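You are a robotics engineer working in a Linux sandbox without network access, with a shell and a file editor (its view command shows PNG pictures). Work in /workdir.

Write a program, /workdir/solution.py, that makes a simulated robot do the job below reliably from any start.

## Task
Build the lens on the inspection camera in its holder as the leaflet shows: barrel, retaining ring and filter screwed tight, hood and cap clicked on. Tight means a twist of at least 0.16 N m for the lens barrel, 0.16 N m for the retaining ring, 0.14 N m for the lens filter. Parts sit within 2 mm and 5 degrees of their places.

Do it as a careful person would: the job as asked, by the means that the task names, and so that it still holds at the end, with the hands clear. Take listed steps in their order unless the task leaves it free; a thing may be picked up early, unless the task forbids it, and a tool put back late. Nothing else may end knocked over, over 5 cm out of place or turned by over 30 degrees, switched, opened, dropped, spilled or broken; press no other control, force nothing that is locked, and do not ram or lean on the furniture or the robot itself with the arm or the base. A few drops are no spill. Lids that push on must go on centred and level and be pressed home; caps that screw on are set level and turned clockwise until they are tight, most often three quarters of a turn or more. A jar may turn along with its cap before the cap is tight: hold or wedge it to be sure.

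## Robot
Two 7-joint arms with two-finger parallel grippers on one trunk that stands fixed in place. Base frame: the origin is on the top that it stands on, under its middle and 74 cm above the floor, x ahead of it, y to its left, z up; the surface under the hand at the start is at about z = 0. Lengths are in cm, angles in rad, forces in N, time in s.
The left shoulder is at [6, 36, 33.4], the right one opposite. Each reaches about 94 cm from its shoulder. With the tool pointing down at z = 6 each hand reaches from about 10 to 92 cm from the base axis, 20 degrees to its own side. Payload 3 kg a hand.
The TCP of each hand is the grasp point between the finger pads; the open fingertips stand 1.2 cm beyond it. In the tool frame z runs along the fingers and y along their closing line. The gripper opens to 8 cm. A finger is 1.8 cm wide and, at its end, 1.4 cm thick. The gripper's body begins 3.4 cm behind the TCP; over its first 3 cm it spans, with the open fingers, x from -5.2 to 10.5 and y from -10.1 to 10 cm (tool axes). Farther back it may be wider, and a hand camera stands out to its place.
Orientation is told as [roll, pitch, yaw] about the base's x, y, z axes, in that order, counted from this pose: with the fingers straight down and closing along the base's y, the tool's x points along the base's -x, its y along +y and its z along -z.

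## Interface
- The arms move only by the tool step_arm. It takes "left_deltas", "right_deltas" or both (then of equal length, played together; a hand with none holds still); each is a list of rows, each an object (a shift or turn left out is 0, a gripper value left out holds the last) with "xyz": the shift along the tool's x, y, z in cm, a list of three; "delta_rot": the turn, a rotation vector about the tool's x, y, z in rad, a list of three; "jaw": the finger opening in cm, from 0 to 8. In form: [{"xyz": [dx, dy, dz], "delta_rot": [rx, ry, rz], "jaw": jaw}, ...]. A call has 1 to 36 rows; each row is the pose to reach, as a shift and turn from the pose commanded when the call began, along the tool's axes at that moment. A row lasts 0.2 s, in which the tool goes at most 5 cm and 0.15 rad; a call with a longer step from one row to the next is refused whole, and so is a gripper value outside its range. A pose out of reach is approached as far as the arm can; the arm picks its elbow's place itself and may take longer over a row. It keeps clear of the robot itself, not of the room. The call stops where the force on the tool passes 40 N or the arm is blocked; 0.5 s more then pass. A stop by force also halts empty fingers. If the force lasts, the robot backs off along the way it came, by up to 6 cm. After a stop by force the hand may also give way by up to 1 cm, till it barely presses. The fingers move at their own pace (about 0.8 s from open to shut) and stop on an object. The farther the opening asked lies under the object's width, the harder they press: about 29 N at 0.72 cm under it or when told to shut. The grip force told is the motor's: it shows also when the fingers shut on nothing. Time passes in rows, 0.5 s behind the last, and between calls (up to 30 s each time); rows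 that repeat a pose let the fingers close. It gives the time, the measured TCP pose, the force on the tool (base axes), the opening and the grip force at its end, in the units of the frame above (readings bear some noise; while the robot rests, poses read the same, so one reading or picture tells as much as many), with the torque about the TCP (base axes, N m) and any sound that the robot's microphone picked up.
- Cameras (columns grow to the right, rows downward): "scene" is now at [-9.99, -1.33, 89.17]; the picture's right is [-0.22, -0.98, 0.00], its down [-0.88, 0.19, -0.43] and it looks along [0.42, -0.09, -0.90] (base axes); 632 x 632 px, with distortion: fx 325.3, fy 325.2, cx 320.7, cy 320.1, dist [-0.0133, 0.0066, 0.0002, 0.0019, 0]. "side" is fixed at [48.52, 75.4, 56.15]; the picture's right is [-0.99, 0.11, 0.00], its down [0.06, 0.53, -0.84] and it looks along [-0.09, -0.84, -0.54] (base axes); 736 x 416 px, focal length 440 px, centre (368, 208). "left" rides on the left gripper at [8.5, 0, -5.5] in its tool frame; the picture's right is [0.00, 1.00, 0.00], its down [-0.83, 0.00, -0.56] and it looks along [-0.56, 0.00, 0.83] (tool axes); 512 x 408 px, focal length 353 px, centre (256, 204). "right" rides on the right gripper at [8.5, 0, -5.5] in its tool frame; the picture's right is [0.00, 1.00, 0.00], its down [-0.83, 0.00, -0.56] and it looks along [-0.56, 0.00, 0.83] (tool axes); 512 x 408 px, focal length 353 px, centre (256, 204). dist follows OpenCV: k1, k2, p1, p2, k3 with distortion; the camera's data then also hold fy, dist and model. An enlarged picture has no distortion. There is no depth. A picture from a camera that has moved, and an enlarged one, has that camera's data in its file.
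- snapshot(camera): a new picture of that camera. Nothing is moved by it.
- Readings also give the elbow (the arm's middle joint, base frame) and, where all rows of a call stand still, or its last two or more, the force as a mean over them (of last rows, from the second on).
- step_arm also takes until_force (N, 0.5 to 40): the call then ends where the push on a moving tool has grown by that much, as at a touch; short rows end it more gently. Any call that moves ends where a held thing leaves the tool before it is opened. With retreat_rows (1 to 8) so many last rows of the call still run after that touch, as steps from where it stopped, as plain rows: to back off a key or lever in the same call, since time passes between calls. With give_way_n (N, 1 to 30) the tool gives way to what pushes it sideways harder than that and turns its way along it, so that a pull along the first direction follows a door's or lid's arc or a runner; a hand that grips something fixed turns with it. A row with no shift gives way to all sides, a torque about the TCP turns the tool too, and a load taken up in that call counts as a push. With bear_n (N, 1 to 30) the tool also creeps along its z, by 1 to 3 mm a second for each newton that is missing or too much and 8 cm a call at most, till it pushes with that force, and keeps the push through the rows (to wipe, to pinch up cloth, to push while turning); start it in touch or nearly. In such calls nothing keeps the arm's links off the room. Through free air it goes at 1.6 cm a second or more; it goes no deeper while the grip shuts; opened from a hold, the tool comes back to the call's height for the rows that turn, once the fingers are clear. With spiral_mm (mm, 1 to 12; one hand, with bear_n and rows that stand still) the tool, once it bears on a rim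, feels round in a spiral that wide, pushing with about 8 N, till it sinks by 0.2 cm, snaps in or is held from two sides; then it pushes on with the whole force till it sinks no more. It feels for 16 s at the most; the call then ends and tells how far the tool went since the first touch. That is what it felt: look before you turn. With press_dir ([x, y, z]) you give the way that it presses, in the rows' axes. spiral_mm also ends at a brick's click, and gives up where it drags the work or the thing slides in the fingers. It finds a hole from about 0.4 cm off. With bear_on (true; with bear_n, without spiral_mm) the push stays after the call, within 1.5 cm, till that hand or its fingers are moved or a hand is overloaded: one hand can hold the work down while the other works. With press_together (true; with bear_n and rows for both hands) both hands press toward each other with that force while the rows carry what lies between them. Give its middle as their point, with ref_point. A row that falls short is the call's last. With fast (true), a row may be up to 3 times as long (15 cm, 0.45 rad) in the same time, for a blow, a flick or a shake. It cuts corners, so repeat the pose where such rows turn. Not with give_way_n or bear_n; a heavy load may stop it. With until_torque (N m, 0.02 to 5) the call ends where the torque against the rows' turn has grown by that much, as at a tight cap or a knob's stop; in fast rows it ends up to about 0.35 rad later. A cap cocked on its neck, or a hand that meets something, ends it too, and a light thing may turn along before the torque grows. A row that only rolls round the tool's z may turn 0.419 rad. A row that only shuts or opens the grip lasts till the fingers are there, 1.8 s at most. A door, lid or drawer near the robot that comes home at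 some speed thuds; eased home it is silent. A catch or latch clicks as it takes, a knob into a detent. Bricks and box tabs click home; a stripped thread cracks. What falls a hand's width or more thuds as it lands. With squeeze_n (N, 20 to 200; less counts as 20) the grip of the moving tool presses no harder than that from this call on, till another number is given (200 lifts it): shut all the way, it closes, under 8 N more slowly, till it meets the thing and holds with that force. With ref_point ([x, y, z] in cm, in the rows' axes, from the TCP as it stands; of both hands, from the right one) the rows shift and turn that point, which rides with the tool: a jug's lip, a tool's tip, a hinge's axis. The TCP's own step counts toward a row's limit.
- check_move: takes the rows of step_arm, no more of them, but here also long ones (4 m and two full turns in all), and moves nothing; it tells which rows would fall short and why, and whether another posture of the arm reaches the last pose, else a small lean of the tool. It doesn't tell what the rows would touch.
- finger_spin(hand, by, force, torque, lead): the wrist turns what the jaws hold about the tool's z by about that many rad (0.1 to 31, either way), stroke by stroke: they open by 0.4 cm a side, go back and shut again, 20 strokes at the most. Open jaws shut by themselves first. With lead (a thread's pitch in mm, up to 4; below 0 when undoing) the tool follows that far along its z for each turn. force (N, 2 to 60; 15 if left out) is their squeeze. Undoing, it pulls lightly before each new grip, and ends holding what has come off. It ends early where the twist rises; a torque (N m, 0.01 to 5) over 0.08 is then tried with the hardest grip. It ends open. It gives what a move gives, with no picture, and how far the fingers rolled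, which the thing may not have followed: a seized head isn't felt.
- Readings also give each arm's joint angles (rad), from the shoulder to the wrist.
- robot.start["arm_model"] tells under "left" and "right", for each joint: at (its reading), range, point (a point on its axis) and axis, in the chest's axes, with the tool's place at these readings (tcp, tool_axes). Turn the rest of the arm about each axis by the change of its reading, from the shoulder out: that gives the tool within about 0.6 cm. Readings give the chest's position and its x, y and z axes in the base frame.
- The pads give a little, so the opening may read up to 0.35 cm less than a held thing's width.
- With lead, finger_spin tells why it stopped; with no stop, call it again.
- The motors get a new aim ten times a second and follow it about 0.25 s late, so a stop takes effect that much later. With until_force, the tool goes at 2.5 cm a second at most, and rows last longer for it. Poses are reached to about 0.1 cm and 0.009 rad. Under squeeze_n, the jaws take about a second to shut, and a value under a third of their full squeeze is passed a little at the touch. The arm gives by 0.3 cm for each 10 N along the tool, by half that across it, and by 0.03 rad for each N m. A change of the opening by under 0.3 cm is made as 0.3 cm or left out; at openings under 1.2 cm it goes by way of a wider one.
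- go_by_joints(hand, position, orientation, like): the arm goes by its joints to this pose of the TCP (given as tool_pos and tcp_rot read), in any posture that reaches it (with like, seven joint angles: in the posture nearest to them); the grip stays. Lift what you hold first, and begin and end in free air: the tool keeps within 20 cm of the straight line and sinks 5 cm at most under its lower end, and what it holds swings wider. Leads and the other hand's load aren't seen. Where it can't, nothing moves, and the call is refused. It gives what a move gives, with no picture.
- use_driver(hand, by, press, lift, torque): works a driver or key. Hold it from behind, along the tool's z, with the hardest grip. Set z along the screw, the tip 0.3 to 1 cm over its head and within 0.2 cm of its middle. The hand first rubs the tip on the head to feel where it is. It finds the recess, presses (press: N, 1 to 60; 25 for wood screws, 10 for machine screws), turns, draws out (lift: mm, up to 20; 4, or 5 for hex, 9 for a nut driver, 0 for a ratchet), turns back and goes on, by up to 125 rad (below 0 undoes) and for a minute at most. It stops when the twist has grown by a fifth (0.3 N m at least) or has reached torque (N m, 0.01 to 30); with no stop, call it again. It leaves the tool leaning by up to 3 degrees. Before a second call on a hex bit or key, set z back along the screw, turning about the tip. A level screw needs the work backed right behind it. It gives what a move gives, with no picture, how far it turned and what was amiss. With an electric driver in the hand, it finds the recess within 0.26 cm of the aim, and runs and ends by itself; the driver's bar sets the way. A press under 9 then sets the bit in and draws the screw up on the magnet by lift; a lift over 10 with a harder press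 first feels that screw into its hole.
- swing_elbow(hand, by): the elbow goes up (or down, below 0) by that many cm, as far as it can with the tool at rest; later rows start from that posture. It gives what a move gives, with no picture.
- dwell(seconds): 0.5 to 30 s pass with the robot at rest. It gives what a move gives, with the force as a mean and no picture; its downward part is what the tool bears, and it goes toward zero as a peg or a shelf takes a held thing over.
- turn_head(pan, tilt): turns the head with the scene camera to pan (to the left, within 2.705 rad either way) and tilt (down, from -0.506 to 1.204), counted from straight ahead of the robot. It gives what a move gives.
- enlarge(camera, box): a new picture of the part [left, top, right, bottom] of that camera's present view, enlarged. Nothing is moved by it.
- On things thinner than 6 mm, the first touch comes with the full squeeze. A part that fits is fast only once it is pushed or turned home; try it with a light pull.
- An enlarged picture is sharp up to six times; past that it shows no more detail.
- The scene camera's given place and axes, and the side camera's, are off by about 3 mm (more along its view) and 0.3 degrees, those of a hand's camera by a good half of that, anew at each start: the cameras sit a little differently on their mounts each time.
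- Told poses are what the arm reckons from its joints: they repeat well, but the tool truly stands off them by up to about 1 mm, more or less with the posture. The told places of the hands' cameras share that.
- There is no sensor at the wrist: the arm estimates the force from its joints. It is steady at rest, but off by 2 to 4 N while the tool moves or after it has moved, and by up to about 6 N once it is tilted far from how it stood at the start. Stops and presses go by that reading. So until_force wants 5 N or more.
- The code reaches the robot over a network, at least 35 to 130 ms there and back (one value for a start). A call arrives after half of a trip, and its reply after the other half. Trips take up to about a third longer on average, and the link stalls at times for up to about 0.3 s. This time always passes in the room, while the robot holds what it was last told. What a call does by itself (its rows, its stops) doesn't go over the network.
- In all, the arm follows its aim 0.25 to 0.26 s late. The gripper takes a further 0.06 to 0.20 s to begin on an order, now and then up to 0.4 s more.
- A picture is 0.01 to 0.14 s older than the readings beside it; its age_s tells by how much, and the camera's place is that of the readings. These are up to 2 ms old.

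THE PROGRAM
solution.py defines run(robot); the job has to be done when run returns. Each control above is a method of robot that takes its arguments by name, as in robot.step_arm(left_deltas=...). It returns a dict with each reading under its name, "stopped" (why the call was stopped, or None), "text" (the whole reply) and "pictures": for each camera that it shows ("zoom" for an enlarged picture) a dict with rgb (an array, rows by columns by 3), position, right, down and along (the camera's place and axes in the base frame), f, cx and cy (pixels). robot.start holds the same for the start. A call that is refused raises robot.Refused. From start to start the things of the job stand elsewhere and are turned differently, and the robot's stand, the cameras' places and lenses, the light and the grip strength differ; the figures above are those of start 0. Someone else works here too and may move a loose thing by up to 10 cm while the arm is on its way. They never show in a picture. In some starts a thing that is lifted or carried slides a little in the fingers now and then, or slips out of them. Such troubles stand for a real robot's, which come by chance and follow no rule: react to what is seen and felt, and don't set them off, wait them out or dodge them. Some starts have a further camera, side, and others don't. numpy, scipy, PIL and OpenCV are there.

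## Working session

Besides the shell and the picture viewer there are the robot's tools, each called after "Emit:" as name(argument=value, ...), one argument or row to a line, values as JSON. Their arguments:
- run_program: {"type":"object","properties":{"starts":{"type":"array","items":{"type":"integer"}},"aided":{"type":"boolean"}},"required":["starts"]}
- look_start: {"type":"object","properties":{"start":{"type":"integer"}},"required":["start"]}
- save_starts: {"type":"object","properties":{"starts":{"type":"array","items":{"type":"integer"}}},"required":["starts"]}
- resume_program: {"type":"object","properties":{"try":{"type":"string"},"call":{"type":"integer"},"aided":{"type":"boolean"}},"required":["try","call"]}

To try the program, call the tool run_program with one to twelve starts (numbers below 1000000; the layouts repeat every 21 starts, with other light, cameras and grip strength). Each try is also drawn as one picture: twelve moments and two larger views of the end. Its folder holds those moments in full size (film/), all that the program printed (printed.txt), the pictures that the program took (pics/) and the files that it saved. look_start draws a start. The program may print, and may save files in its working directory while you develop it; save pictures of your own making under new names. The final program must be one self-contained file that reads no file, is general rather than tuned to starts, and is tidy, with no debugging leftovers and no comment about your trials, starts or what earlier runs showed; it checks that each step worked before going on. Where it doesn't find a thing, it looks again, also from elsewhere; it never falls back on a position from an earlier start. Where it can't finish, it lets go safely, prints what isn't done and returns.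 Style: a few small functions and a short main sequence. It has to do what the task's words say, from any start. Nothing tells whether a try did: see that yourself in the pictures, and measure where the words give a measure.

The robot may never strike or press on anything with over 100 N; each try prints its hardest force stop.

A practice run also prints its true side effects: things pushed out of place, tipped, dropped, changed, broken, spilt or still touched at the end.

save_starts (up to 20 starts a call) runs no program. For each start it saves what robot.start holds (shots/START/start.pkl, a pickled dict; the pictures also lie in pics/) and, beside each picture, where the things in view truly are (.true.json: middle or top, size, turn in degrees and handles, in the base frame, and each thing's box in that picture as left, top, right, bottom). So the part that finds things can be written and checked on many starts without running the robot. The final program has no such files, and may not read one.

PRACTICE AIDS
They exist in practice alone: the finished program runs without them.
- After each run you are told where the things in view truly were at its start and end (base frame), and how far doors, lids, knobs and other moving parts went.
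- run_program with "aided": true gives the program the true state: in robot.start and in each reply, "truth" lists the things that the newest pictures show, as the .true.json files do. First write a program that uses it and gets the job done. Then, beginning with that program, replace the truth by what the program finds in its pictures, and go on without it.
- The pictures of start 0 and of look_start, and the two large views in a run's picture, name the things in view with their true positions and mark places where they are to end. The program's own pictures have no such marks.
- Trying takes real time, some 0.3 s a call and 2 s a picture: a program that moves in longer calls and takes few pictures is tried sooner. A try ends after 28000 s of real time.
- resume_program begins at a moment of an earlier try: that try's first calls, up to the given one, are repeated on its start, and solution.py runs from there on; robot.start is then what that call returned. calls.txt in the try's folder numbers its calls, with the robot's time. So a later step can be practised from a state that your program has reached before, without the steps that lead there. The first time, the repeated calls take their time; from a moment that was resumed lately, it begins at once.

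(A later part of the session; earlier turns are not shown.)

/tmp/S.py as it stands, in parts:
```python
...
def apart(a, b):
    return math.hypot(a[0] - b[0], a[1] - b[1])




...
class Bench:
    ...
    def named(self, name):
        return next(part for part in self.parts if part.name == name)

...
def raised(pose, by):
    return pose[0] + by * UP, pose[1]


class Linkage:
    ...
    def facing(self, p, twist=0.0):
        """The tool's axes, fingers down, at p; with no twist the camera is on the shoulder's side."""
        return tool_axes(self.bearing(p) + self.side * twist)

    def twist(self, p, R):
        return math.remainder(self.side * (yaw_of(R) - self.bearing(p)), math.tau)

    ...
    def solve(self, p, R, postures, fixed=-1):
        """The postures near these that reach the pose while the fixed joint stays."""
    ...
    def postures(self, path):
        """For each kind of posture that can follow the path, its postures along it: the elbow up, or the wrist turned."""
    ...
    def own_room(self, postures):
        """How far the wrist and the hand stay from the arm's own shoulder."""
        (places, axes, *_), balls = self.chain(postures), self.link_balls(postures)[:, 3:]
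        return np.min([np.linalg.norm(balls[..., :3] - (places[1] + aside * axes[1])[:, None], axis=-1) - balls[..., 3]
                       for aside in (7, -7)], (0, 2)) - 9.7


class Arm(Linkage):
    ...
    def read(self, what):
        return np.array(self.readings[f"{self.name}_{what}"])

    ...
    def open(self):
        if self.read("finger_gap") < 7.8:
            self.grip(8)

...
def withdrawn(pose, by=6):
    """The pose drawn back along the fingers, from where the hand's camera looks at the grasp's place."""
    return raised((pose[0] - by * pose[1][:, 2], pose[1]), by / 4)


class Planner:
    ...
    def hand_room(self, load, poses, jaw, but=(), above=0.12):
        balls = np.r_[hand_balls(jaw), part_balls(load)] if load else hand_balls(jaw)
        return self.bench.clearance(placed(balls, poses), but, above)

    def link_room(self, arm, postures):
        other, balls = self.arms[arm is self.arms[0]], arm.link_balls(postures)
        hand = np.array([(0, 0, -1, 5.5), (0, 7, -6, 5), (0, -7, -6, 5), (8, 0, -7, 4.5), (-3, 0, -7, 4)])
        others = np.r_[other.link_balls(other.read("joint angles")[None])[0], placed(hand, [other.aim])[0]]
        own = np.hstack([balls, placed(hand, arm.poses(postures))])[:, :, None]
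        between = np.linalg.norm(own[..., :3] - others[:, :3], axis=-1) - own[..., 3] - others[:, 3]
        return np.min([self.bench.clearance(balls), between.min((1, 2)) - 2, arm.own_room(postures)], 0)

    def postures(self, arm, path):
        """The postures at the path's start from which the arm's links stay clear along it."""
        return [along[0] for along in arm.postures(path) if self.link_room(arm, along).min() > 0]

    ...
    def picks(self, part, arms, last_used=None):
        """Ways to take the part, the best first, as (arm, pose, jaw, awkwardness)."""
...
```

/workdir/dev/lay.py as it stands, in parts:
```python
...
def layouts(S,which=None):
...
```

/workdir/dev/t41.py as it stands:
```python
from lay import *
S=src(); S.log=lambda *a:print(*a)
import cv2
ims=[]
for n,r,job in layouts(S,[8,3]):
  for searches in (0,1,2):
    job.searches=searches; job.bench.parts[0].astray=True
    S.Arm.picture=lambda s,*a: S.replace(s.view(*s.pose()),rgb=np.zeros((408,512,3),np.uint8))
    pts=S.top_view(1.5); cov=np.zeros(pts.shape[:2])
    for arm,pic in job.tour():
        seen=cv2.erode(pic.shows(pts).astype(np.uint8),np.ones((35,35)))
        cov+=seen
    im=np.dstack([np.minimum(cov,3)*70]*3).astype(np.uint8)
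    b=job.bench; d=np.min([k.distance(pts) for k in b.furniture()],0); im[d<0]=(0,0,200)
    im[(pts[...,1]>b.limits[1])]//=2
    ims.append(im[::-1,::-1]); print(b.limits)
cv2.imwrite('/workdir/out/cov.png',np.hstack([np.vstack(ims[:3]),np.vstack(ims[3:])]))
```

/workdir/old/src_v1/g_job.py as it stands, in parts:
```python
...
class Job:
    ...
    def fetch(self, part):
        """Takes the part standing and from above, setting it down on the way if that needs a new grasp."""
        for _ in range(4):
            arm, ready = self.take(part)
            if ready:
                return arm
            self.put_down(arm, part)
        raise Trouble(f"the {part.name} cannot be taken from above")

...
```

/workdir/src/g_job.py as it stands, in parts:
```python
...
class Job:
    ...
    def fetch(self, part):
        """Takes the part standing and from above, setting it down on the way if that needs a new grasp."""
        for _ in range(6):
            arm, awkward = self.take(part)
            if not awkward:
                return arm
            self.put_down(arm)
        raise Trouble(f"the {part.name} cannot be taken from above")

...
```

View /workdir/out/cov.png

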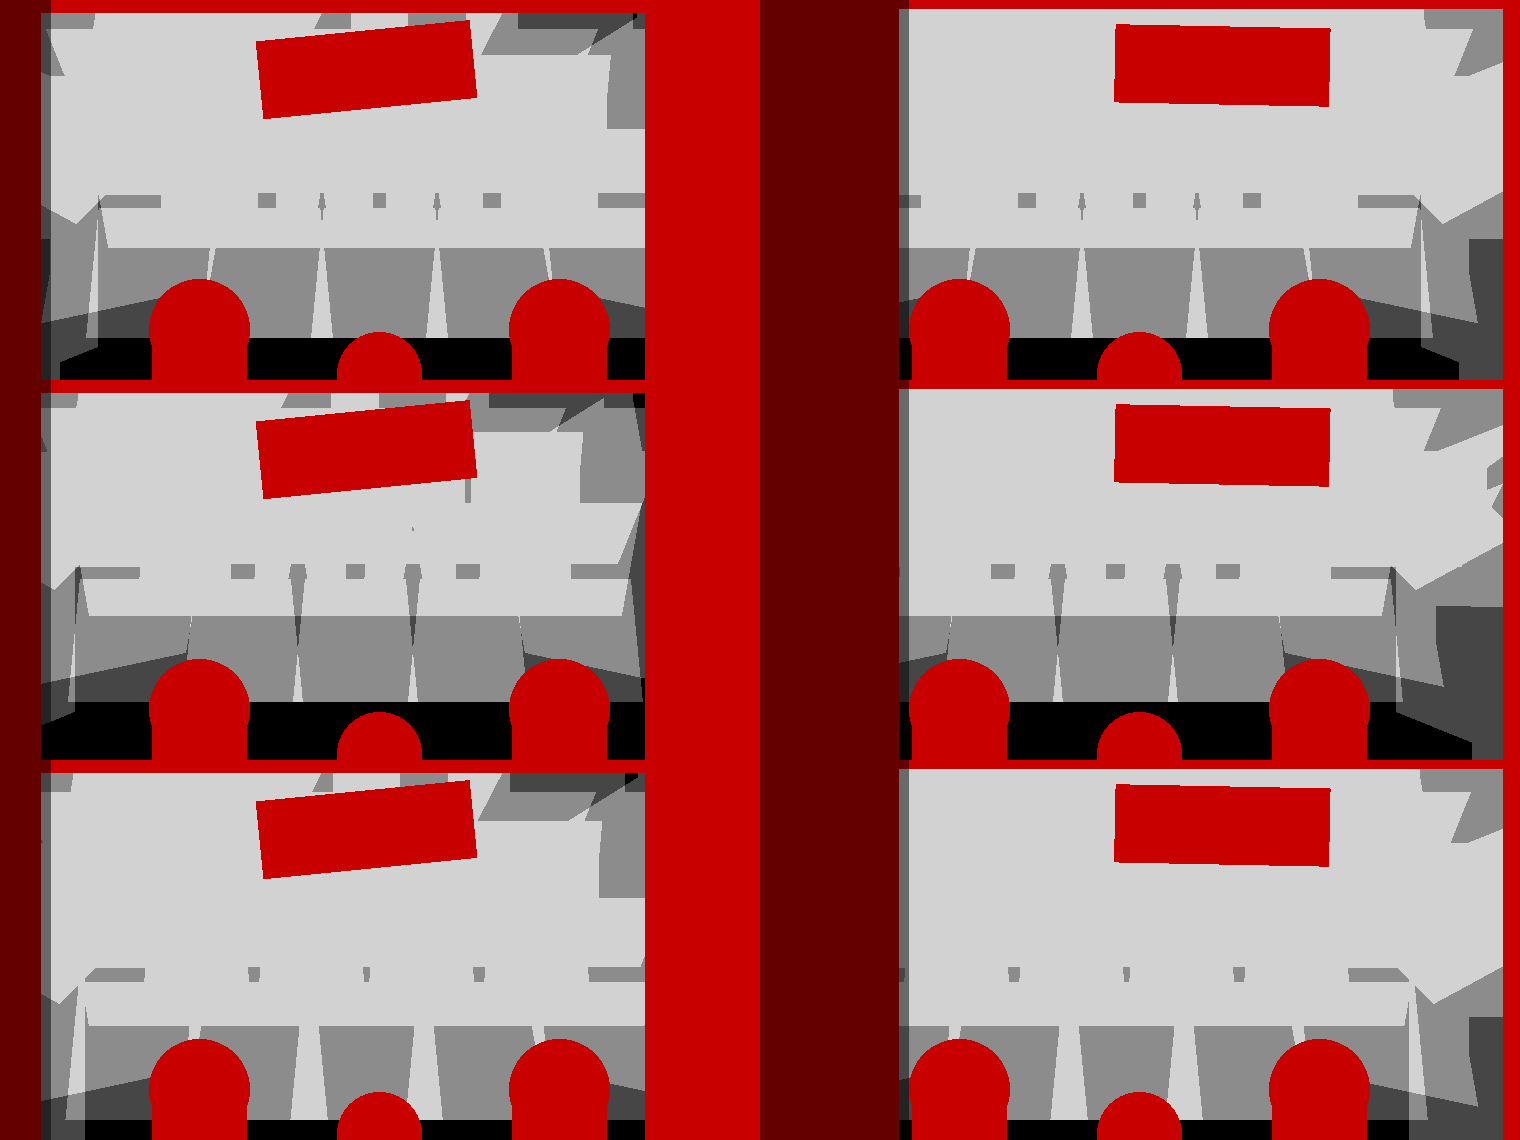

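```bash
cd /workdir; sed -i 's/^OUTSKIRTS = .*/OUTSKIRTS = ((40, 46, 45, 10), (22, 50, 90, 0), (24, 54, 0, 55), (24, 17, 0, 55))       # for what has rolled away/' src/g_job.py; cd dev; python3 t41.py
```

```text
no way to viewpoint right 40 46 45 10
no way to viewpoint right 22 50 90 0
no way to viewpoint right 24 54 0 55
[-53.15  65.65]
no way to viewpoint right 40 46 45 10
no way to viewpoint right 22 50 90 0
no way to viewpoint right 24 54 0 55
[-53.15  65.65]
no way to viewpoint right 40 46 45 10
no way to viewpoint right 22 50 90 0
no way to viewpoint right 24 54 0 55
[-53.15  65.65]
[-72.65  46.15]
[-72.65  46.15]
[-72.65  46.15]
```

View /workdir/out/cov.png

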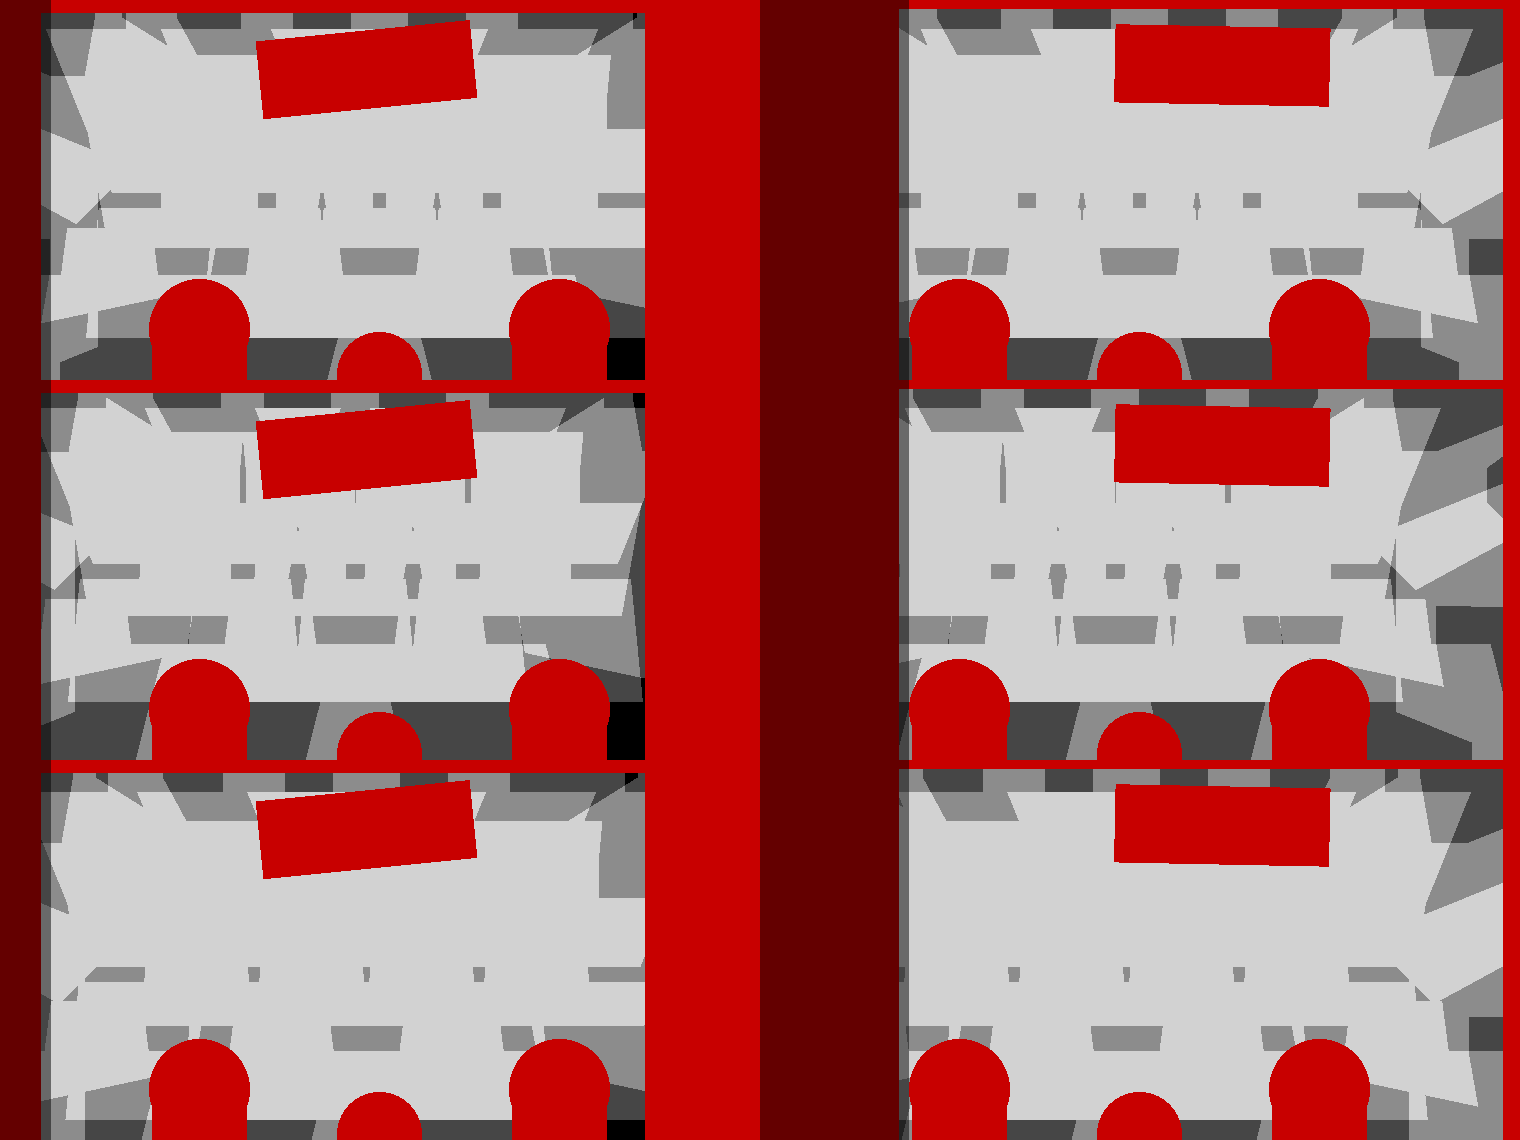

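```bash
cd /workdir; sed -i 's/        for _ in range(6):\n            arm, awkward/XX/' src/g_job.py; python3 - <<'E'
p='src/g_job.py'; s=open(p).read()
s=s.replace('''        for _ in range(6):
            arm, awkward''','''        for _ in range(4):
            arm, awkward''')
open(p,'w').write(s)
E
cd dev; (python3 off.py 0 1 2 3 4 5 6 7 8 9 10 > /tmp/a.txt 2>&1 & python3 off.py 11 12 13 14 15 16 17 18 19 20 > /tmp/b.txt 2>&1; wait); cat /tmp/a.txt /tmp/b.txt
```

```text
Still running in the background as job /tmp/bash_jobs.1000/f9aaace6da77 (pid 10115).
```

```bash
cat /tmp/a.txt /tmp/b.txt | cut -c1-300
```

```text
0 ok calls 282 sim 425 cpu 46 mount [ 30.95 -12.66] extra takes [('lens barrel', 2.9), ('iris ring', 4.7), ('scale ring', 3.5)] set()
1 ok calls 272 sim 417 cpu 63 mount [31.18  7.01] extra takes [('lens barrel', 9.4), ('lens barrel', 2.9)] set()
2 ok calls 299 sim 458 cpu 72 mount [30.96  6.98] extra takes [('short spacer', 4.7), ('lens barrel', 9.4), ('lens barrel', 2.9), ('dust cap', 3.3)] set()
3 ok calls 299 sim 436 cpu 54 mount [30.95  6.75] extra takes [('third lens cell', 4.2), ('lens barrel', 7.2), ('lens barrel', 5.5), ('lens barrel', 1.9), ('scale ring', 3.9)] set()
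4 ok calls 321 sim 476 cpu 121 mount [30.8  -2.77] extra takes [('aperture stop', 3.6), ('lens barrel', 5.9), ('lens barrel', 1.9), ('lens hood', 0.0), ('dust cap', 3.5)] {"Trouble('the lens is out of reach')"}
5 ok calls 298 sim 452 cpu 74 mount [26.01  7.43] extra takes [('long spacer', 4.7), ('lens barrel', 2.4), ('dust cap', 3.6)] set()
6 ok calls 291 sim 427 cpu 79 mount [30.88  7.25] extra takes [('long spacer', 3.3), ('lens barrel', 2.4), ('iris ring', 3.6), ('scale ring', 4.2)] set()
7 ok calls 271 sim 407 cpu 48 mount [30.51 -2.91] extra takes [('lens barrel', 1.9), ('lens filter', 4.1)] set()
8 ok calls 290 sim 437 cpu 64 mount [ 30.88 -12.76] extra takes [('short spacer', 3.9), ('lens barrel', 6.9), ('lens barrel', 2.9)] set()
9 ok calls 283 sim 421 cpu 61 mount [30.89  6.97] extra takes [('short spacer', 3.5), ('second lens cell', 4.7), ('lens barrel', 3.4), ('lens barrel', 0.0), ('lens barrel', 0.0)] {"Trouble('the right hand did not arrive: out of reach')"}
10 ok calls 291 sim 424 cpu 65 mount [30.64 -2.95] extra takes [('aperture stop', 4.1), ('lens barrel', 3.6), ('lens barrel', 3.6), ('lens barrel', 3.6), ('lens barrel', 5.5), ('lens barrel', 2.9)] {"Trouble('the right hand did not arrive: out of reach')"}
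11 FAIL locate second lens cell calls 32 sim 46 cpu 16 mount [30.89 -2.95] extra takes [] {"Trouble('the second lens cell is out of reach')"}
12 ok calls 283 sim 424 cpu 44 mount [30.72  7.13] extra takes [('short spacer', 4.5), ('front lens cell', 4.2), ('lens barrel', 2.4)] set()
13 ok calls 308 sim 454 cpu 58 mount [30.78  7.19] extra takes [('rear lens cell', 4.2), ('aperture stop', 4.5), ('lens barrel', 1.6), ('retaining ring', 4.2), ('dust cap', 3.7)] set()
14 ok calls 319 sim 478 cpu 55 mount [30.83 -2.45] extra takes [('short spacer', 4.7), ('lens barrel', 6.0), ('lens barrel', 1.9), ('iris ring', 4.7), ('retaining ring', 3.6)] set()
15 ok calls 288 sim 421 cpu 45 mount [ 30.67 -12.89] extra takes [('front lens cell', 3.6), ('lens barrel', 5.5), ('lens barrel', 1.6), ('lens hood', 4.2)] set()
16 ok calls 313 sim 465 cpu 67 mount [30.43  7.4 ] extra takes [('third lens cell', 4.5), ('lens barrel', 6.4), ('lens barrel', 2.9), ('lens filter', 3.6), ('dust cap', 4.2)] set()
17 ok calls 307 sim 464 cpu 54 mount [30.99 -7.74] extra takes [('third lens cell', 3.6), ('lens barrel', 6.0), ('lens barrel', 1.9), ('scale ring', 3.6)] set()
18 ok calls 293 sim 424 cpu 79 mount [30.69  1.81] extra takes [('lens barrel', 2.4), ('scale ring', 3.5), ('retaining ring', 3.5), ('lens filter', 4.2)] set()
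19 ok calls 279 sim 407 cpu 42 mount [30.69  2.28] extra takes [('rear lens cell', 4.5), ('aperture stop', 4.1), ('lens barrel', 2.9)] set()
20 ok calls 318 sim 487 cpu 94 mount [25.87 -7.71] extra takes [('short spacer', 4.7), ('second lens cell', 4.7), ('lens barrel', 2.4), ('iris ring', 3.3)] set()
```

```bash
cd /workdir/dev; cat > t42.py <<'E'
from lay import *
S=src(); S.log=lambda *a:None
for n,r,job in layouts(S,[11]):
    b=job.bench; P=job.planner; part=b.named('second lens cell'); print(part.middle,b.limits,[(p.name,p.middle) for p in b.parts if S.apart(p.middle,part.middle)<12],[(t.middle,t.half) for t in b.trays])
    b.built=b.parts[:2]
    for a,pose,jaw,awk in P.picks(part,job.arms,job.active)[:150]:
        goal=S.withdrawn(pose); path=[goal,S.raised(pose,3),pose]
        al=a.postures(path)
        print(a.name,round(a.twist(*pose),2),jaw,round(awk,1),pose[1][:,2],'room',P.hand_room(None,[goal],8),[(q[0],round(float(a.own_room(q).min()),1),round(float(P.link_room(a,q).min()),1)) for q in al])
E
python3 t42.py | head -60 | cut -c1-330
```

```text
[24.6 34.5  1.6] [-63.15  55.65] [('rear lens cell', array([30.1, 39.6,  0.7])), ('second lens cell', array([24.6, 34.5,  1.6]))] [(array([ 35.21, -31.07,   0.  ]), (np.float64(10.391311296738829), np.float64(17.333335117068906), 1.7)), (array([32.27, 20.99,  0.  ]), (np.float64(16.493743470484876), np.float64(10.366979269088873
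left 0.78 4.8 3.5 [ 0.  0. -1.] room [0.39] [(array([-1.55,  0.18,  1.84,  2.89,  2.6 , -0.35, -1.64]), -3.3, -3.3), (array([ 1.71,  0.18, -1.84,  2.89, -2.6 , -0.35, -3.09]), -3.3, -3.3)]
left -0.79 4.8 3.5 [ 0.  0. -1.] room [0.28] [(array([-1.55,  0.18,  1.84,  2.89,  2.6 , -0.35, -3.21]), -3.3, -3.3), (array([ 1.71,  0.18, -1.84,  2.89, -2.6 , -0.35,  1.62]), -3.3, -3.3)]
left 2.35 4.8 3.5 [ 0.  0. -1.] room [0.28] [(array([-1.55,  0.18,  1.84,  2.89,  2.6 , -0.35, -0.07]), -3.3, -3.3), (array([ 1.71,  0.18, -1.84,  2.89, -2.6 , -0.35, -1.52]), -3.3, -3.3)]
left -2.36 4.8 3.5 [ 0.  0. -1.] room [0.39] [(array([-1.55,  0.18,  1.84,  2.89,  2.6 , -0.35,  1.51]), -3.3, -3.3), (array([ 1.71,  0.18, -1.84,  2.89, -2.6 , -0.35,  0.05]), -3.3, -3.3)]
left 2.52 4.8 3.5 [ 0.  0. -1.] room [1.85] [(array([-1.55,  0.18,  1.84,  2.89,  2.6 , -0.35,  0.11]), -3.3, -3.3), (array([ 1.71,  0.18, -1.84,  2.89, -2.6 , -0.35, -1.35]), -3.3, -3.3)]
left -2.54 4.8 3.5 [ 0.  0. -1.] room [1.98] [(array([-1.55,  0.18,  1.84,  2.89,  2.6 , -0.35,  1.33]), -3.3, -3.3), (array([ 1.71,  0.18, -1.84,  2.89, -2.6 , -0.35, -0.12]), -3.3, -3.3)]
left 2.7 4.8 3.5 [ 0.  0. -1.] room [2.] [(array([-1.55,  0.18,  1.84,  2.89,  2.6 , -0.35,  0.28]), -3.3, -3.3), (array([ 1.71,  0.18, -1.84,  2.89, -2.6 , -0.35, -1.17]), -3.3, -3.3)]
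left -2.71 4.8 3.5 [ 0.  0. -1.] room [2.] [(array([-1.55,  0.18,  1.84,  2.89,  2.6 , -0.35,  1.16]), -3.3, -3.3), (array([ 1.71,  0.18, -1.84,  2.89, -2.6 , -0.35, -0.3 ]), -3.3, -3.3)]
left 2.87 4.8 3.5 [ 0.  0. -1.] room [2.] [(array([-1.55,  0.18,  1.84,  2.89,  2.6 , -0.35,  0.46]), -3.3, -3.3), (array([ 1.71,  0.18, -1.84,  2.89, -2.6 , -0.35, -1.  ]), -3.3, -3.3)]
left -2.89 4.8 3.5 [ 0.  0. -1.] room [2.] [(array([-1.55,  0.18,  1.84,  2.89,  2.6 , -0.35,  0.98]), -3.3, -3.3), (array([ 1.71,  0.18, -1.84,  2.89, -2.6 , -0.35, -0.47]), -3.3, -3.3)]
left 3.05 4.8 3.5 [ 0.  0. -1.] room [2.] [(array([-1.55,  0.18,  1.84,  2.89,  2.6 , -0.35,  0.63]), -3.3, -3.3), (array([ 1.71,  0.18, -1.84,  2.89, -2.6 , -0.35, -0.82]), -3.3, -3.3)]
left -3.06 4.8 3.5 [ 0.  0. -1.] room [2.] [(array([-1.55,  0.18,  1.84,  2.89,  2.6 , -0.35,  0.81]), -3.3, -3.3), (array([ 1.71,  0.18, -1.84,  2.89, -2.6 , -0.35, -0.65]), -3.3, -3.3)]
right 0.61 4.8 3.5 [ 0.  0. -1.] room [0.39] [(array([1.31, 0.83, 0.  , 1.41, 0.  , 0.9 , 0.61]), 31.3, -3.9), (array([ 1.31,  0.83,  0.  ,  1.41, -0.  ,  0.9 ,  0.61]), 31.3, -3.9), (array([1.31, 0.83, 0.  , 1.41, 0.  , 0.9 , 0.61]), 31.3, -3.9)]
right -0.96 4.8 3.5 [ 0.  0. -1.] room [0.28] [(array([ 1.31,  0.83,  0.  ,  1.41,  0.  ,  0.9 , -0.96]), 31.3, -3.9), (array([ 1.31,  0.83,  0.  ,  1.41, -0.  ,  0.9 , -0.96]), 31.3, -3.9), (array([ 1.31,  0.83,  0.  ,  1.41,  0.  ,  0.9 , -0.96]), 31.3, -3.9)]
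right -1.13 4.8 3.5 [ 0.  0. -1.] room [1.85] [(array([ 1.31,  0.83,  0.  ,  1.41,  0.  ,  0.9 , -1.13]), 31.3, -3.9), (array([ 1.31,  0.83,  0.  ,  1.41, -0.  ,  0.9 , -1.13]), 31.3, -3.9), (array([ 1.31,  0.83,  0.  ,  1.41,  0.  ,  0.9 , -1.13]), 31.3, -3.9)]
right -1.31 4.8 3.5 [ 0.  0. -1.] room [2.] [(array([ 1.31,  0.83,  0.  ,  1.41,  0.  ,  0.9 , -1.31]), 31.3, -3.9), (array([ 1.31,  0.83,  0.  ,  1.41, -0.  ,  0.9 , -1.31]), 31.3, -3.9), (array([ 1.31,  0.83,  0.  ,  1.41,  0.  ,  0.9 , -1.31]), 31.3, -3.9)]
right -1.48 4.8 3.5 [ 0.  0. -1.] room [2.] [(array([ 1.31,  0.83,  0.  ,  1.41,  0.  ,  0.9 , -1.48]), 31.3, -3.9), (array([ 1.31,  0.83,  0.  ,  1.41, -0.  ,  0.9 , -1.48]), 31.3, -3.9), (array([ 1.31,  0.83,  0.  ,  1.41,  0.  ,  0.9 , -1.48]), 31.3, -3.9)]
right -1.65 4.8 3.5 [ 0.  0. -1.] room [2.] [(array([ 1.31,  0.83,  0.  ,  1.41,  0.  ,  0.9 , -1.65]), 31.3, -3.9), (array([ 1.31,  0.83,  0.  ,  1.41, -0.  ,  0.9 , -1.65]), 31.3, -3.9), (array([ 1.31,  0.83,  0.  ,  1.41,  0.  ,  0.9 , -1.65]), 31.3, -3.9)]
left 0.78 4.1 3.5 [ 0.  0. -1.] room [0.39] [(array([-1.55,  0.18,  1.84,  2.89,  2.6 , -0.35, -1.64]), -3.3, -3.3), (array([ 1.71,  0.18, -1.84,  2.89, -2.6 , -0.35, -3.09]), -3.3, -3.3)]
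left -0.79 4.1 3.5 [ 0.  0. -1.] room [0.28] [(array([-1.55,  0.18,  1.84,  2.89,  2.6 , -0.35, -3.21]), -3.3, -3.3), (array([ 1.71,  0.18, -1.84,  2.89, -2.6 , -0.35,  1.62]), -3.3, -3.3)]
right -1.83 4.8 3.5 [ 0.  0. -1.] room [2.] [(array([ 1.31,  0.83,  0.  ,  1.41,  0.  ,  0.9 , -1.83]), 31.3, -3.9), (array([ 1.31,  0.83,  0.  ,  1.41, -0.  ,  0.9 , -1.83]), 31.3, -3.9), (array([ 1.31,  0.83,  0.  ,  1.41,  0.  ,  0.9 , -1.83]), 31.3, -3.9)]
right -2.0 4.8 3.5 [ 0.  0. -1.] room [2.] [(array([ 1.31,  0.83,  0.  ,  1.41,  0.  ,  0.9 , -2.  ]), 31.3, -3.9), (array([ 1.31,  0.83,  0.  ,  1.41, -0.  ,  0.9 , -2.  ]), 31.3, -3.9), (array([ 1.31,  0.83,  0.  ,  1.41,  0.  ,  0.9 , -2.  ]), 31.3, -3.9)]
right -2.18 4.8 3.5 [ 0.  0. -1.] room [2.] [(array([ 1.31,  0.83,  0.  ,  1.41,  0.  ,  0.9 , -2.18]), 31.3, -3.9), (array([ 1.31,  0.83,  0.  ,  1.41, -0.  ,  0.9 , -2.18]), 31.3, -3.9), (array([ 1.31,  0.83,  0.  ,  1.41,  0.  ,  0.9 , -2.18]), 31.3, -3.9)]
right 2.19 4.8 3.5 [ 0.  0. -1.] room [0.28] []
right -2.35 4.8 3.5 [ 0.  0. -1.] room [1.98] [(array([ 1.31,  0.83,  0.  ,  1.41,  0.  ,  0.9 , -2.35]), 31.3, -3.9), (array([ 1.31,  0.83,  0.  ,  1.41, -0.  ,  0.9 , -2.35]), 31.3, -3.9), (array([ 1.31,  0.83,  0.  ,  1.41,  0.  ,  0.9 , -2.35]), 31.3, -3.9)]
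right -2.53 4.8 3.5 [ 0.  0. -1.] room [0.39] [(array([ 1.31,  0.83,  0.  ,  1.41,  0.  ,  0.9 , -2.53]), 31.3, -3.9), (array([ 1.31,  0.83,  0.  ,  1.41,  0.  ,  0.9 , -2.53]), 31.3, -3.9)]
left 2.35 4.1 3.5 [ 0.  0. -1.] room [0.28] [(array([-1.55,  0.18,  1.84,  2.89,  2.6 , -0.35, -0.07]), -3.3, -3.3), (array([ 1.71,  0.18, -1.84,  2.89, -2.6 , -0.35, -1.52]), -3.3, -3.3)]
left -2.36 4.1 3.5 [ 0.  0. -1.] room [0.39] [(array([-1.55,  0.18,  1.84,  2.89,  2.6 , -0.35,  1.51]), -3.3, -3.3), (array([ 1.71,  0.18, -1.84,  2.89, -2.6 , -0.35,  0.05]), -3.3, -3.3)]
left 2.52 4.1 3.5 [ 0.  0. -1.] room [1.85] [(array([-1.55,  0.18,  1.84,  2.89,  2.6 , -0.35,  0.11]), -3.3, -3.3), (array([ 1.71,  0.18, -1.84,  2.89, -2.6 , -0.35, -1.35]), -3.3, -3.3)]
left -2.54 4.1 3.5 [ 0.  0. -1.] room [1.98] [(array([-1.55,  0.18,  1.84,  2.89,  2.6 , -0.35,  1.33]), -3.3, -3.3), (array([ 1.71,  0.18, -1.84,  2.89, -2.6 , -0.35, -0.12]), -3.3, -3.3)]
left 2.7 4.1 3.5 [ 0.  0. -1.] room [2.] [(array([-1.55,  0.18,  1.84,  2.89,  2.6 , -0.35,  0.28]), -3.3, -3.3), (array([ 1.71,  0.18, -1.84,  2.89, -2.6 , -0.35, -1.17]), -3.3, -3.3)]
left -2.71 4.1 3.5 [ 0.  0. -1.] room [2.] [(array([-1.55,  0.18,  1.84,  2.89,  2.6 , -0.35,  1.16]), -3.3, -3.3), (array([ 1.71,  0.18, -1.84,  2.89, -2.6 , -0.35, -0.3 ]), -3.3, -3.3)]
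left 2.87 4.1 3.5 [ 0.  0. -1.] room [2.] [(array([-1.55,  0.18,  1.84,  2.89,  2.6 , -0.35,  0.46]), -3.3, -3.3), (array([ 1.71,  0.18, -1.84,  2.89, -2.6 , -0.35, -1.  ]), -3.3, -3.3)]
left -2.89 4.1 3.5 [ 0.  0. -1.] room [2.] [(array([-1.55,  0.18,  1.84,  2.89,  2.6 , -0.35,  0.98]), -3.3, -3.3), (array([ 1.71,  0.18, -1.84,  2.89, -2.6 , -0.35, -0.47]), -3.3, -3.3)]
left 3.05 4.1 3.5 [ 0.  0. -1.] room [2.] [(array([-1.55,  0.18,  1.84,  2.89,  2.6 , -0.35,  0.63]), -3.3, -3.3), (array([ 1.71,  0.18, -1.84,  2.89, -2.6 , -0.35, -0.82]), -3.3, -3.3)]
left -3.06 4.1 3.5 [ 0.  0. -1.] room [2.] [(array([-1.55,  0.18,  1.84,  2.89,  2.6 , -0.35,  0.81]), -3.3, -3.3), (array([ 1.71,  0.18, -1.84,  2.89, -2.6 , -0.35, -0.65]), -3.3, -3.3)]
right 0.61 4.1 3.5 [ 0.  0. -1.] room [0.39] [(array([1.31, 0.83, 0.  , 1.41, 0.  , 0.9 , 0.61]), 31.3, -3.9), (array([ 1.31,  0.83,  0.  ,  1.41, -0.  ,  0.9 ,  0.61]), 31.3, -3.9), (array([1.31, 0.83, 0.  , 1.41, 0.  , 0.9 , 0.61]), 31.3, -3.9)]
right -0.96 4.1 3.5 [ 0.  0. -1.] room [0.28] [(array([ 1.31,  0.83,  0.  ,  1.41,  0.  ,  0.9 , -0.96]), 31.3, -3.9), (array([ 1.31,  0.83,  0.  ,  1.41, -0.  ,  0.9 , -0.96]), 31.3, -3.9), (array([ 1.31,  0.83,  0.  ,  1.41,  0.  ,  0.9 , -0.96]), 31.3, -3.9)]
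right -1.13 4.1 3.5 [ 0.  0. -1.] room [1.85] [(array([ 1.31,  0.83,  0.  ,  1.41,  0.  ,  0.9 , -1.13]), 31.3, -3.9), (array([ 1.31,  0.83,  0.  ,  1.41, -0.  ,  0.9 , -1.13]), 31.3, -3.9), (array([ 1.31,  0.83,  0.  ,  1.41,  0.  ,  0.9 , -1.13]), 31.3, -3.9)]
right -1.31 4.1 3.5 [ 0.  0. -1.] room [2.] [(array([ 1.31,  0.83,  0.  ,  1.41,  0.  ,  0.9 , -1.31]), 31.3, -3.9), (array([ 1.31,  0.83,  0.  ,  1.41, -0.  ,  0.9 , -1.31]), 31.3, -3.9), (array([ 1.31,  0.83,  0.  ,  1.41,  0.  ,  0.9 , -1.31]), 31.3, -3.9)]
right -1.48 4.1 3.5 [ 0.  0. -1.] room [2.] [(array([ 1.31,  0.83,  0.  ,  1.41,  0.  ,  0.9 , -1.48]), 31.3, -3.9), (array([ 1.31,  0.83,  0.  ,  1.41, -0.  ,  0.9 , -1.48]), 31.3, -3.9), (array([ 1.31,  0.83,  0.  ,  1.41,  0.  ,  0.9 , -1.48]), 31.3, -3.9)]
right -1.65 4.1 3.5 [ 0.  0. -1.] room [2.] [(array([ 1.31,  0.83,  0.  ,  1.41,  0.  ,  0.9 , -1.65]), 31.3, -3.9), (array([ 1.31,  0.83,  0.  ,  1.41, -0.  ,  0.9 , -1.65]), 31.3, -3.9), (array([ 1.31,  0.83,  0.  ,  1.41,  0.  ,  0.9 , -1.65]), 31.3, -3.9)]
right -1.83 4.1 3.5 [ 0.  0. -1.] room [2.] [(array([ 1.31,  0.83,  0.  ,  1.41,  0.  ,  0.9 , -1.83]), 31.3, -3.9), (array([ 1.31,  0.83,  0.  ,  1.41, -0.  ,  0.9 , -1.83]), 31.3, -3.9), (array([ 1.31,  0.83,  0.  ,  1.41,  0.  ,  0.9 , -1.83]), 31.3, -3.9)]
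right -2.0 4.1 3.5 [ 0.  0. -1.] room [2.] [(array([ 1.31,  0.83,  0.  ,  1.41,  0.  ,  0.9 , -2.  ]), 31.3, -3.9), (array([ 1.31,  0.83,  0.  ,  1.41, -0.  ,  0.9 , -2.  ]), 31.3, -3.9), (array([ 1.31,  0.83,  0.  ,  1.41,  0.  ,  0.9 , -2.  ]), 31.3, -3.9)]
right -2.18 4.1 3.5 [ 0.  0. -1.] room [2.] [(array([ 1.31,  0.83,  0.  ,  1.41,  0.  ,  0.9 , -2.18]), 31.3, -3.9), (array([ 1.31,  0.83,  0.  ,  1.41, -0.  ,  0.9 , -2.18]), 31.3, -3.9), (array([ 1.31,  0.83,  0.  ,  1.41,  0.  ,  0.9 , -2.18]), 31.3, -3.9)]
right 2.19 4.1 3.5 [ 0.  0. -1.] room [0.28] []
right -2.35 4.1 3.5 [ 0.  0. -1.] room [1.98] [(array([ 1.31,  0.83,  0.  ,  1.41,  0.  ,  0.9 , -2.35]), 31.3, -3.9), (array([ 1.31,  0.83,  0.  ,  1.41, -0.  ,  0.9 , -2.35]), 31.3, -3.9), (array([ 1.31,  0.83,  0.  ,  1.41,  0.  ,  0.9 , -2.35]), 31.3, -3.9)]
right -2.53 4.1 3.5 [ 0.  0. -1.] room [0.39] [(array([ 1.31,  0.83,  0.  ,  1.41,  0.  ,  0.9 , -2.53]), 31.3, -3.9), (array([ 1.31,  0.83,  0.  ,  1.41,  0.  ,  0.9 , -2.53]), 31.3, -3.9)]
left 0.68 8 3.5 [ 0.  0. -1.] room [1.42] [(array([-1.33,  0.18,  1.69,  2.85,  2.6 , -0.36, -1.75]), -2.2, -2.2), (array([ 1.66,  0.18, -1.69,  2.85, -2.6 , -0.36, -3.17]), -2.2, -2.2)]
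left 0.85 8 3.5 [ 0.  0. -1.] room [1.13] [(array([-1.32,  0.18,  1.66,  2.85,  2.6 , -0.36, -1.59]), -1.9, -1.9), (array([ 1.62,  0.18, -1.66,  2.85, -2.6 , -0.36, -3.  ]), -1.9, -1.9)]
left 1.01 8 3.5 [ 0.  0. -1.] room [0.28] [(array([-1.31,  0.18,  1.63,  2.84,  2.6 , -0.36, -1.43]), -1.7, -1.7), (array([ 1.58,  0.18, -1.64,  2.84, -2.6 , -0.36, -2.84]), -1.7, -1.7)]
left 1.49 8 3.5 [ 0.  0. -1.] room [0.04] [(array([-1.32,  0.18,  1.59,  2.83,  2.6 , -0.37, -0.95]), -1.3, -1.3), (array([ 1.5 ,  0.18, -1.6 ,  2.83, -2.6 , -0.37, -2.36]), -1.3, -1.3)]
left -1.66 8 3.5 [ 0.  0. -1.] room [0.04] [(array([ 1.5 ,  0.18, -1.6 ,  2.83, -2.6 , -0.37,  0.78]), -1.3, -1.3)]
left -2.13 8 3.5 [ 0.  0. -1.] room [0.28] [(array([-1.31,  0.18,  1.64,  2.84,  2.6 , -0.36,  1.71]), -1.7, -1.7), (array([ 1.58,  0.18, -1.64,  2.84, -2.6 , -0.36,  0.3 ]), -1.7, -1.7)]
left -2.29 8 3.5 [ 0.  0. -1.] room [1.13] [(array([-1.32,  0.18,  1.66,  2.85,  2.6 , -0.36,  1.56]), -1.9, -1.9), (array([ 1.62,  0.18, -1.66,  2.85, -2.6 , -0.36,  0.14]), -1.9, -1.9)]
left -2.46 8 3.5 [ 0.  0. -1.] room [2.] [(array([-1.33,  0.18,  1.69,  2.85,  2.6 , -0.36,  1.4 ]), -2.2, -2.2), (array([ 1.66,  0.18, -1.69,  2.85, -2.6 , -0.36, -0.03]), -2.2, -2.2)]
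left -2.62 8 3.5 [ 0.  0. -1.] room [2.] [(array([-1.36,  0.18,  1.73,  2.86,  2.6 , -0.35,  1.23]), -2.5, -2.5), (array([ 1.7 ,  0.18, -1.73,  2.86, -2.6 , -0.35, -0.2 ]), -2.5, -2.5)]
right -0.11 8 3.5 [ 0.  0. -1.] room [0.04] [(array([ 1.29,  0.84,  0.  ,  1.4 ,  0.  ,  0.9 , -0.11]), 31.4, -2.5), (array([ 1.29,  0.84,  0.  ,  1.4 , -0.  ,  0.9 , -0.11]), 31.4, -2.5), (array([ 1.29,  0.84,  0.  ,  1.4 ,  0.  ,  0.9 , -0.11]), 31.4, -2.5)]
right 0.42 8 3.5 [ 0.  0. -1.] room [0.28] [(array([1.29, 0.8 , 0.  , 1.47, 0.  , 0.87, 0.42]), 30.9, -2.2), (array([ 1.29,  0.81,  0.  ,  1.46, -0.  ,  0.88,  0.42]), 31.0, -2.2), (array([1.29, 0.81, 0.  , 1.46, 0.  , 0.88, 0.42]), 31.0, -2.2)]
```

```bash
cd /workdir; grep -n -v '^  \[' runs/044_start32/log.txt | sed -n 1,50p | cut -c1-200; grep -h 'refused' runs/04[234]_*/log.txt | wc -l
```

```text
1:located 37 [] []
8:camera [-0.06 -0.21  0.08] [-0.36 -0.32  0.13] [30.76 -2.76] [-0.    0.07 -0.8   0.    0.1  -0.53  0.07 -0.04 -0.17 -0.01 -0.11 -0.28 -0.1  -0.07 -0.25  0.03  0.03 -0.62]
15:camera [ 0.1   0.02 -0.14] [-0.26 -4.13  0.84] [30.78 -2.84] [-0.05 -0.02 -0.13  0.08 -0.14 -0.03  0.09  0.06  0.4   0.02  0.06  0.58 -0.21 -0.09  0.64  0.    0.11  0.61]
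16:STATE 0 call 184 clock 176.8
17:take rear lens cell left twist 1.42 z [ 0.  0. -1.] jaw 4.8 awkward 0.0 [30.28 39.75  1.8 ]
20:  down [ 0.03 -0.    0.  ]
21:  gap 3.33 25.0
22:  refused [43.79 28.57 10.24] [-0.01  0.05  0.32  2.78  1.08  0.17 -0.26]
25:  lowered [ 0.   -0.01 -0.01] [-2.   1.2  4.3] gap 3.33
27:STATE 1 call 217 clock 218.9
28:take short spacer left twist -1.44 z [ 0.  0. -1.] jaw 4.8 awkward 0.0 [22.77 -4.92  1.8 ]
31:  down [-0.05  0.03  0.01]
32:  gap 3.26 23.2
35:   ! 242 step_arm stopped in row 6 (left hand): touch
36:  lowered [-0.01 -0.03  0.03] [-1.3 -2.1  1.7] gap 3.26
38:STATE 2 call 245 clock 248.1
39:take second lens cell left twist 0.68 z [ 0.  0. -1.] jaw 8 awkward 3.5 [25.75 32.94  2.95]
42:  down [-0.03  0.    0.06]
43:  gap 3.26 24.1
46:put down -0.0 [-0. -0. -1.] [33.88 43.97  2.2 ] axis [0. 0. 1.] fall 0
47:  set [-0.04  0.02 -0.03]
48:take second lens cell left twist 0.07 z [ 0.  0. -1.] jaw 4.8 awkward 0.0 [34.  44.   1.8]
51:  down [-0.    0.05  0.  ]
52:  gap 3.26 23.8
53:  refused [48.33 32.37 11.24] [-0.11  0.1   0.32  2.69  1.15  0.12 -1.06]
56:  lowered [-0.   -0.08  0.02] [ 0.7 -0.5  6.2] gap 3.26
58:STATE 3 call 326 clock 317.3
59:take aperture stop left twist -0.03 z [ 0.  0. -1.] jaw 4.8 awkward 0.0 [36.01 19.75  2.6 ]
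62:  down [-0.09 -0.01 -0.04]
63:  gap 3.33 25.0
66:   ! 351 step_arm stopped in row 6 (left hand): touch
67:  lowered [ 0.04  0.01 -0.01] [ 0.  -1.7  4.6] gap 3.33
69:STATE 4 call 354 clock 345.8
70:take third lens cell left twist 0.24 z [ 0.  0. -1.] jaw 4.8 awkward 0.0 [39.25 27.78  2.6 ]
73:  down [-0.06 -0.   -0.05]
74:  gap 3.31 25.7
77:  lowered [ 0.09 -0.08  0.  ] [-1.8 -1.3  6.3] gap 3.31
79:STATE 5 call 382 clock 374.5
80:take long spacer left twist -0.49 z [ 0.  0. -1.] jaw 4.8 awkward 0.0 [ 5.18 14.4   1.8 ]
83:  down [ 0.06  0.   -0.  ]
84:  gap 3.26 24.6
87:   ! 414 step_arm stopped in row 6 (left hand): touch
88:  lowered [-0.02 -0.06  0.08] [ 1.2 -0.5  3.8] gap 3.26
90:STATE 6 call 417 clock 418.5
91:take front lens cell left twist 0.08 z [ 0.  0. -1.] jaw 4.8 awkward 0.0 [50.44 32.34  1.8 ]
94:  down [-0.02 -0.01  0.06]
95:  gap 3.28 23.8
98:  lowered [ 0.06 -0.06 -0.08] [-1.  -2.1  4.9] gap 3.28
100:STATE 7 call 446 clock 448.7
101:take lens barrel right twist 2.45 z [ 0.44  0.55 -0.71] jaw 6.18 awkward 1.88 [ 38.66 -29.12   2.95]
148
```

```bash
cd /workdir/dev; cat > t43.py <<'E'
from lay import *
S=src(); S.log=lambda *a:None
for n,r,job in layouts(S,[11]):
    a=job.arms[0]; P=job.planner; print(a.model['range'].T); print(a.model['point'],a.model['axis'],a.model['at'])
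    for p in ([24.6,34.5,2.95],[24.6,34.5,10.5]):
      p=np.array(p); R=a.facing(p,0.7); print(p)
      for q3 in np.arange(-3,3.1,0.5):
        seeds=np.array([[-q3*k,q2,q3,2.7,w,0.3*s,0] for k in (1,) for q2 in(-0.3,0.2) for w in (-2.6,-1.3,0,1.3,2.6) for s in (1,-1)])
        Q=a.solve(p,R,seeds,2); Q=a.solve(p,R,np.where(np.isnan(Q),seeds,Q),2); Q=Q[np.isfinite(Q[:,0])]
        Q=np.unique(Q.round(1),axis=0)
        for q in Q: print('  ',q,a.own_room(q[None]),P.link_room(a,q[None]))
E
python3 t43.py | cut -c1-330
```

```text
[[-2.86 -1.73 -2.86  0.1  -2.86 -0.58 -3.65]
 [ 2.86  1.73  2.86  3.04  2.86  3.12  2.08]]
[[ 6.   36.    0.  ]
 [ 6.   36.    0.  ]
 [-4.74 35.48 29.72]
 [ 3.02 35.72 32.53]
 [39.8  37.04 18.83]
 [39.8  37.04 18.83]
 [48.6  37.37  8.13]] [[ 0.    0.   -1.  ]
 [-0.05  1.    0.  ]
 [ 0.34  0.02 -0.94]
 [-0.03  1.    0.01]
 [-0.84 -0.03  0.54]
 [-0.04  1.    0.  ]
 [-0.    0.    1.  ]] [-0.05 -0.35  0.02  2.49  0.01  1.   -0.04]
[24.6  34.5   2.95]
   [ 1.1  0.3 -0.5  3.   2.1  0.1 -0.9] [-1.44] [-1.44]
   [-0.3  0.2  0.   2.9 -2.4  0.  -3.5] [2.98] [2.]
   [ 0.4  0.2  0.   2.9  2.3 -0.  -1.3] [3.55] [2.]
   [ 0.4  0.2  0.   2.9  2.4 -0.  -1.3] [2.97] [2.]
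   [-2.3 -0.2  2.8  3.   2.1  0.1 -1. ] [-0.5] [-0.5]
[24.6 34.5 10.5]
```

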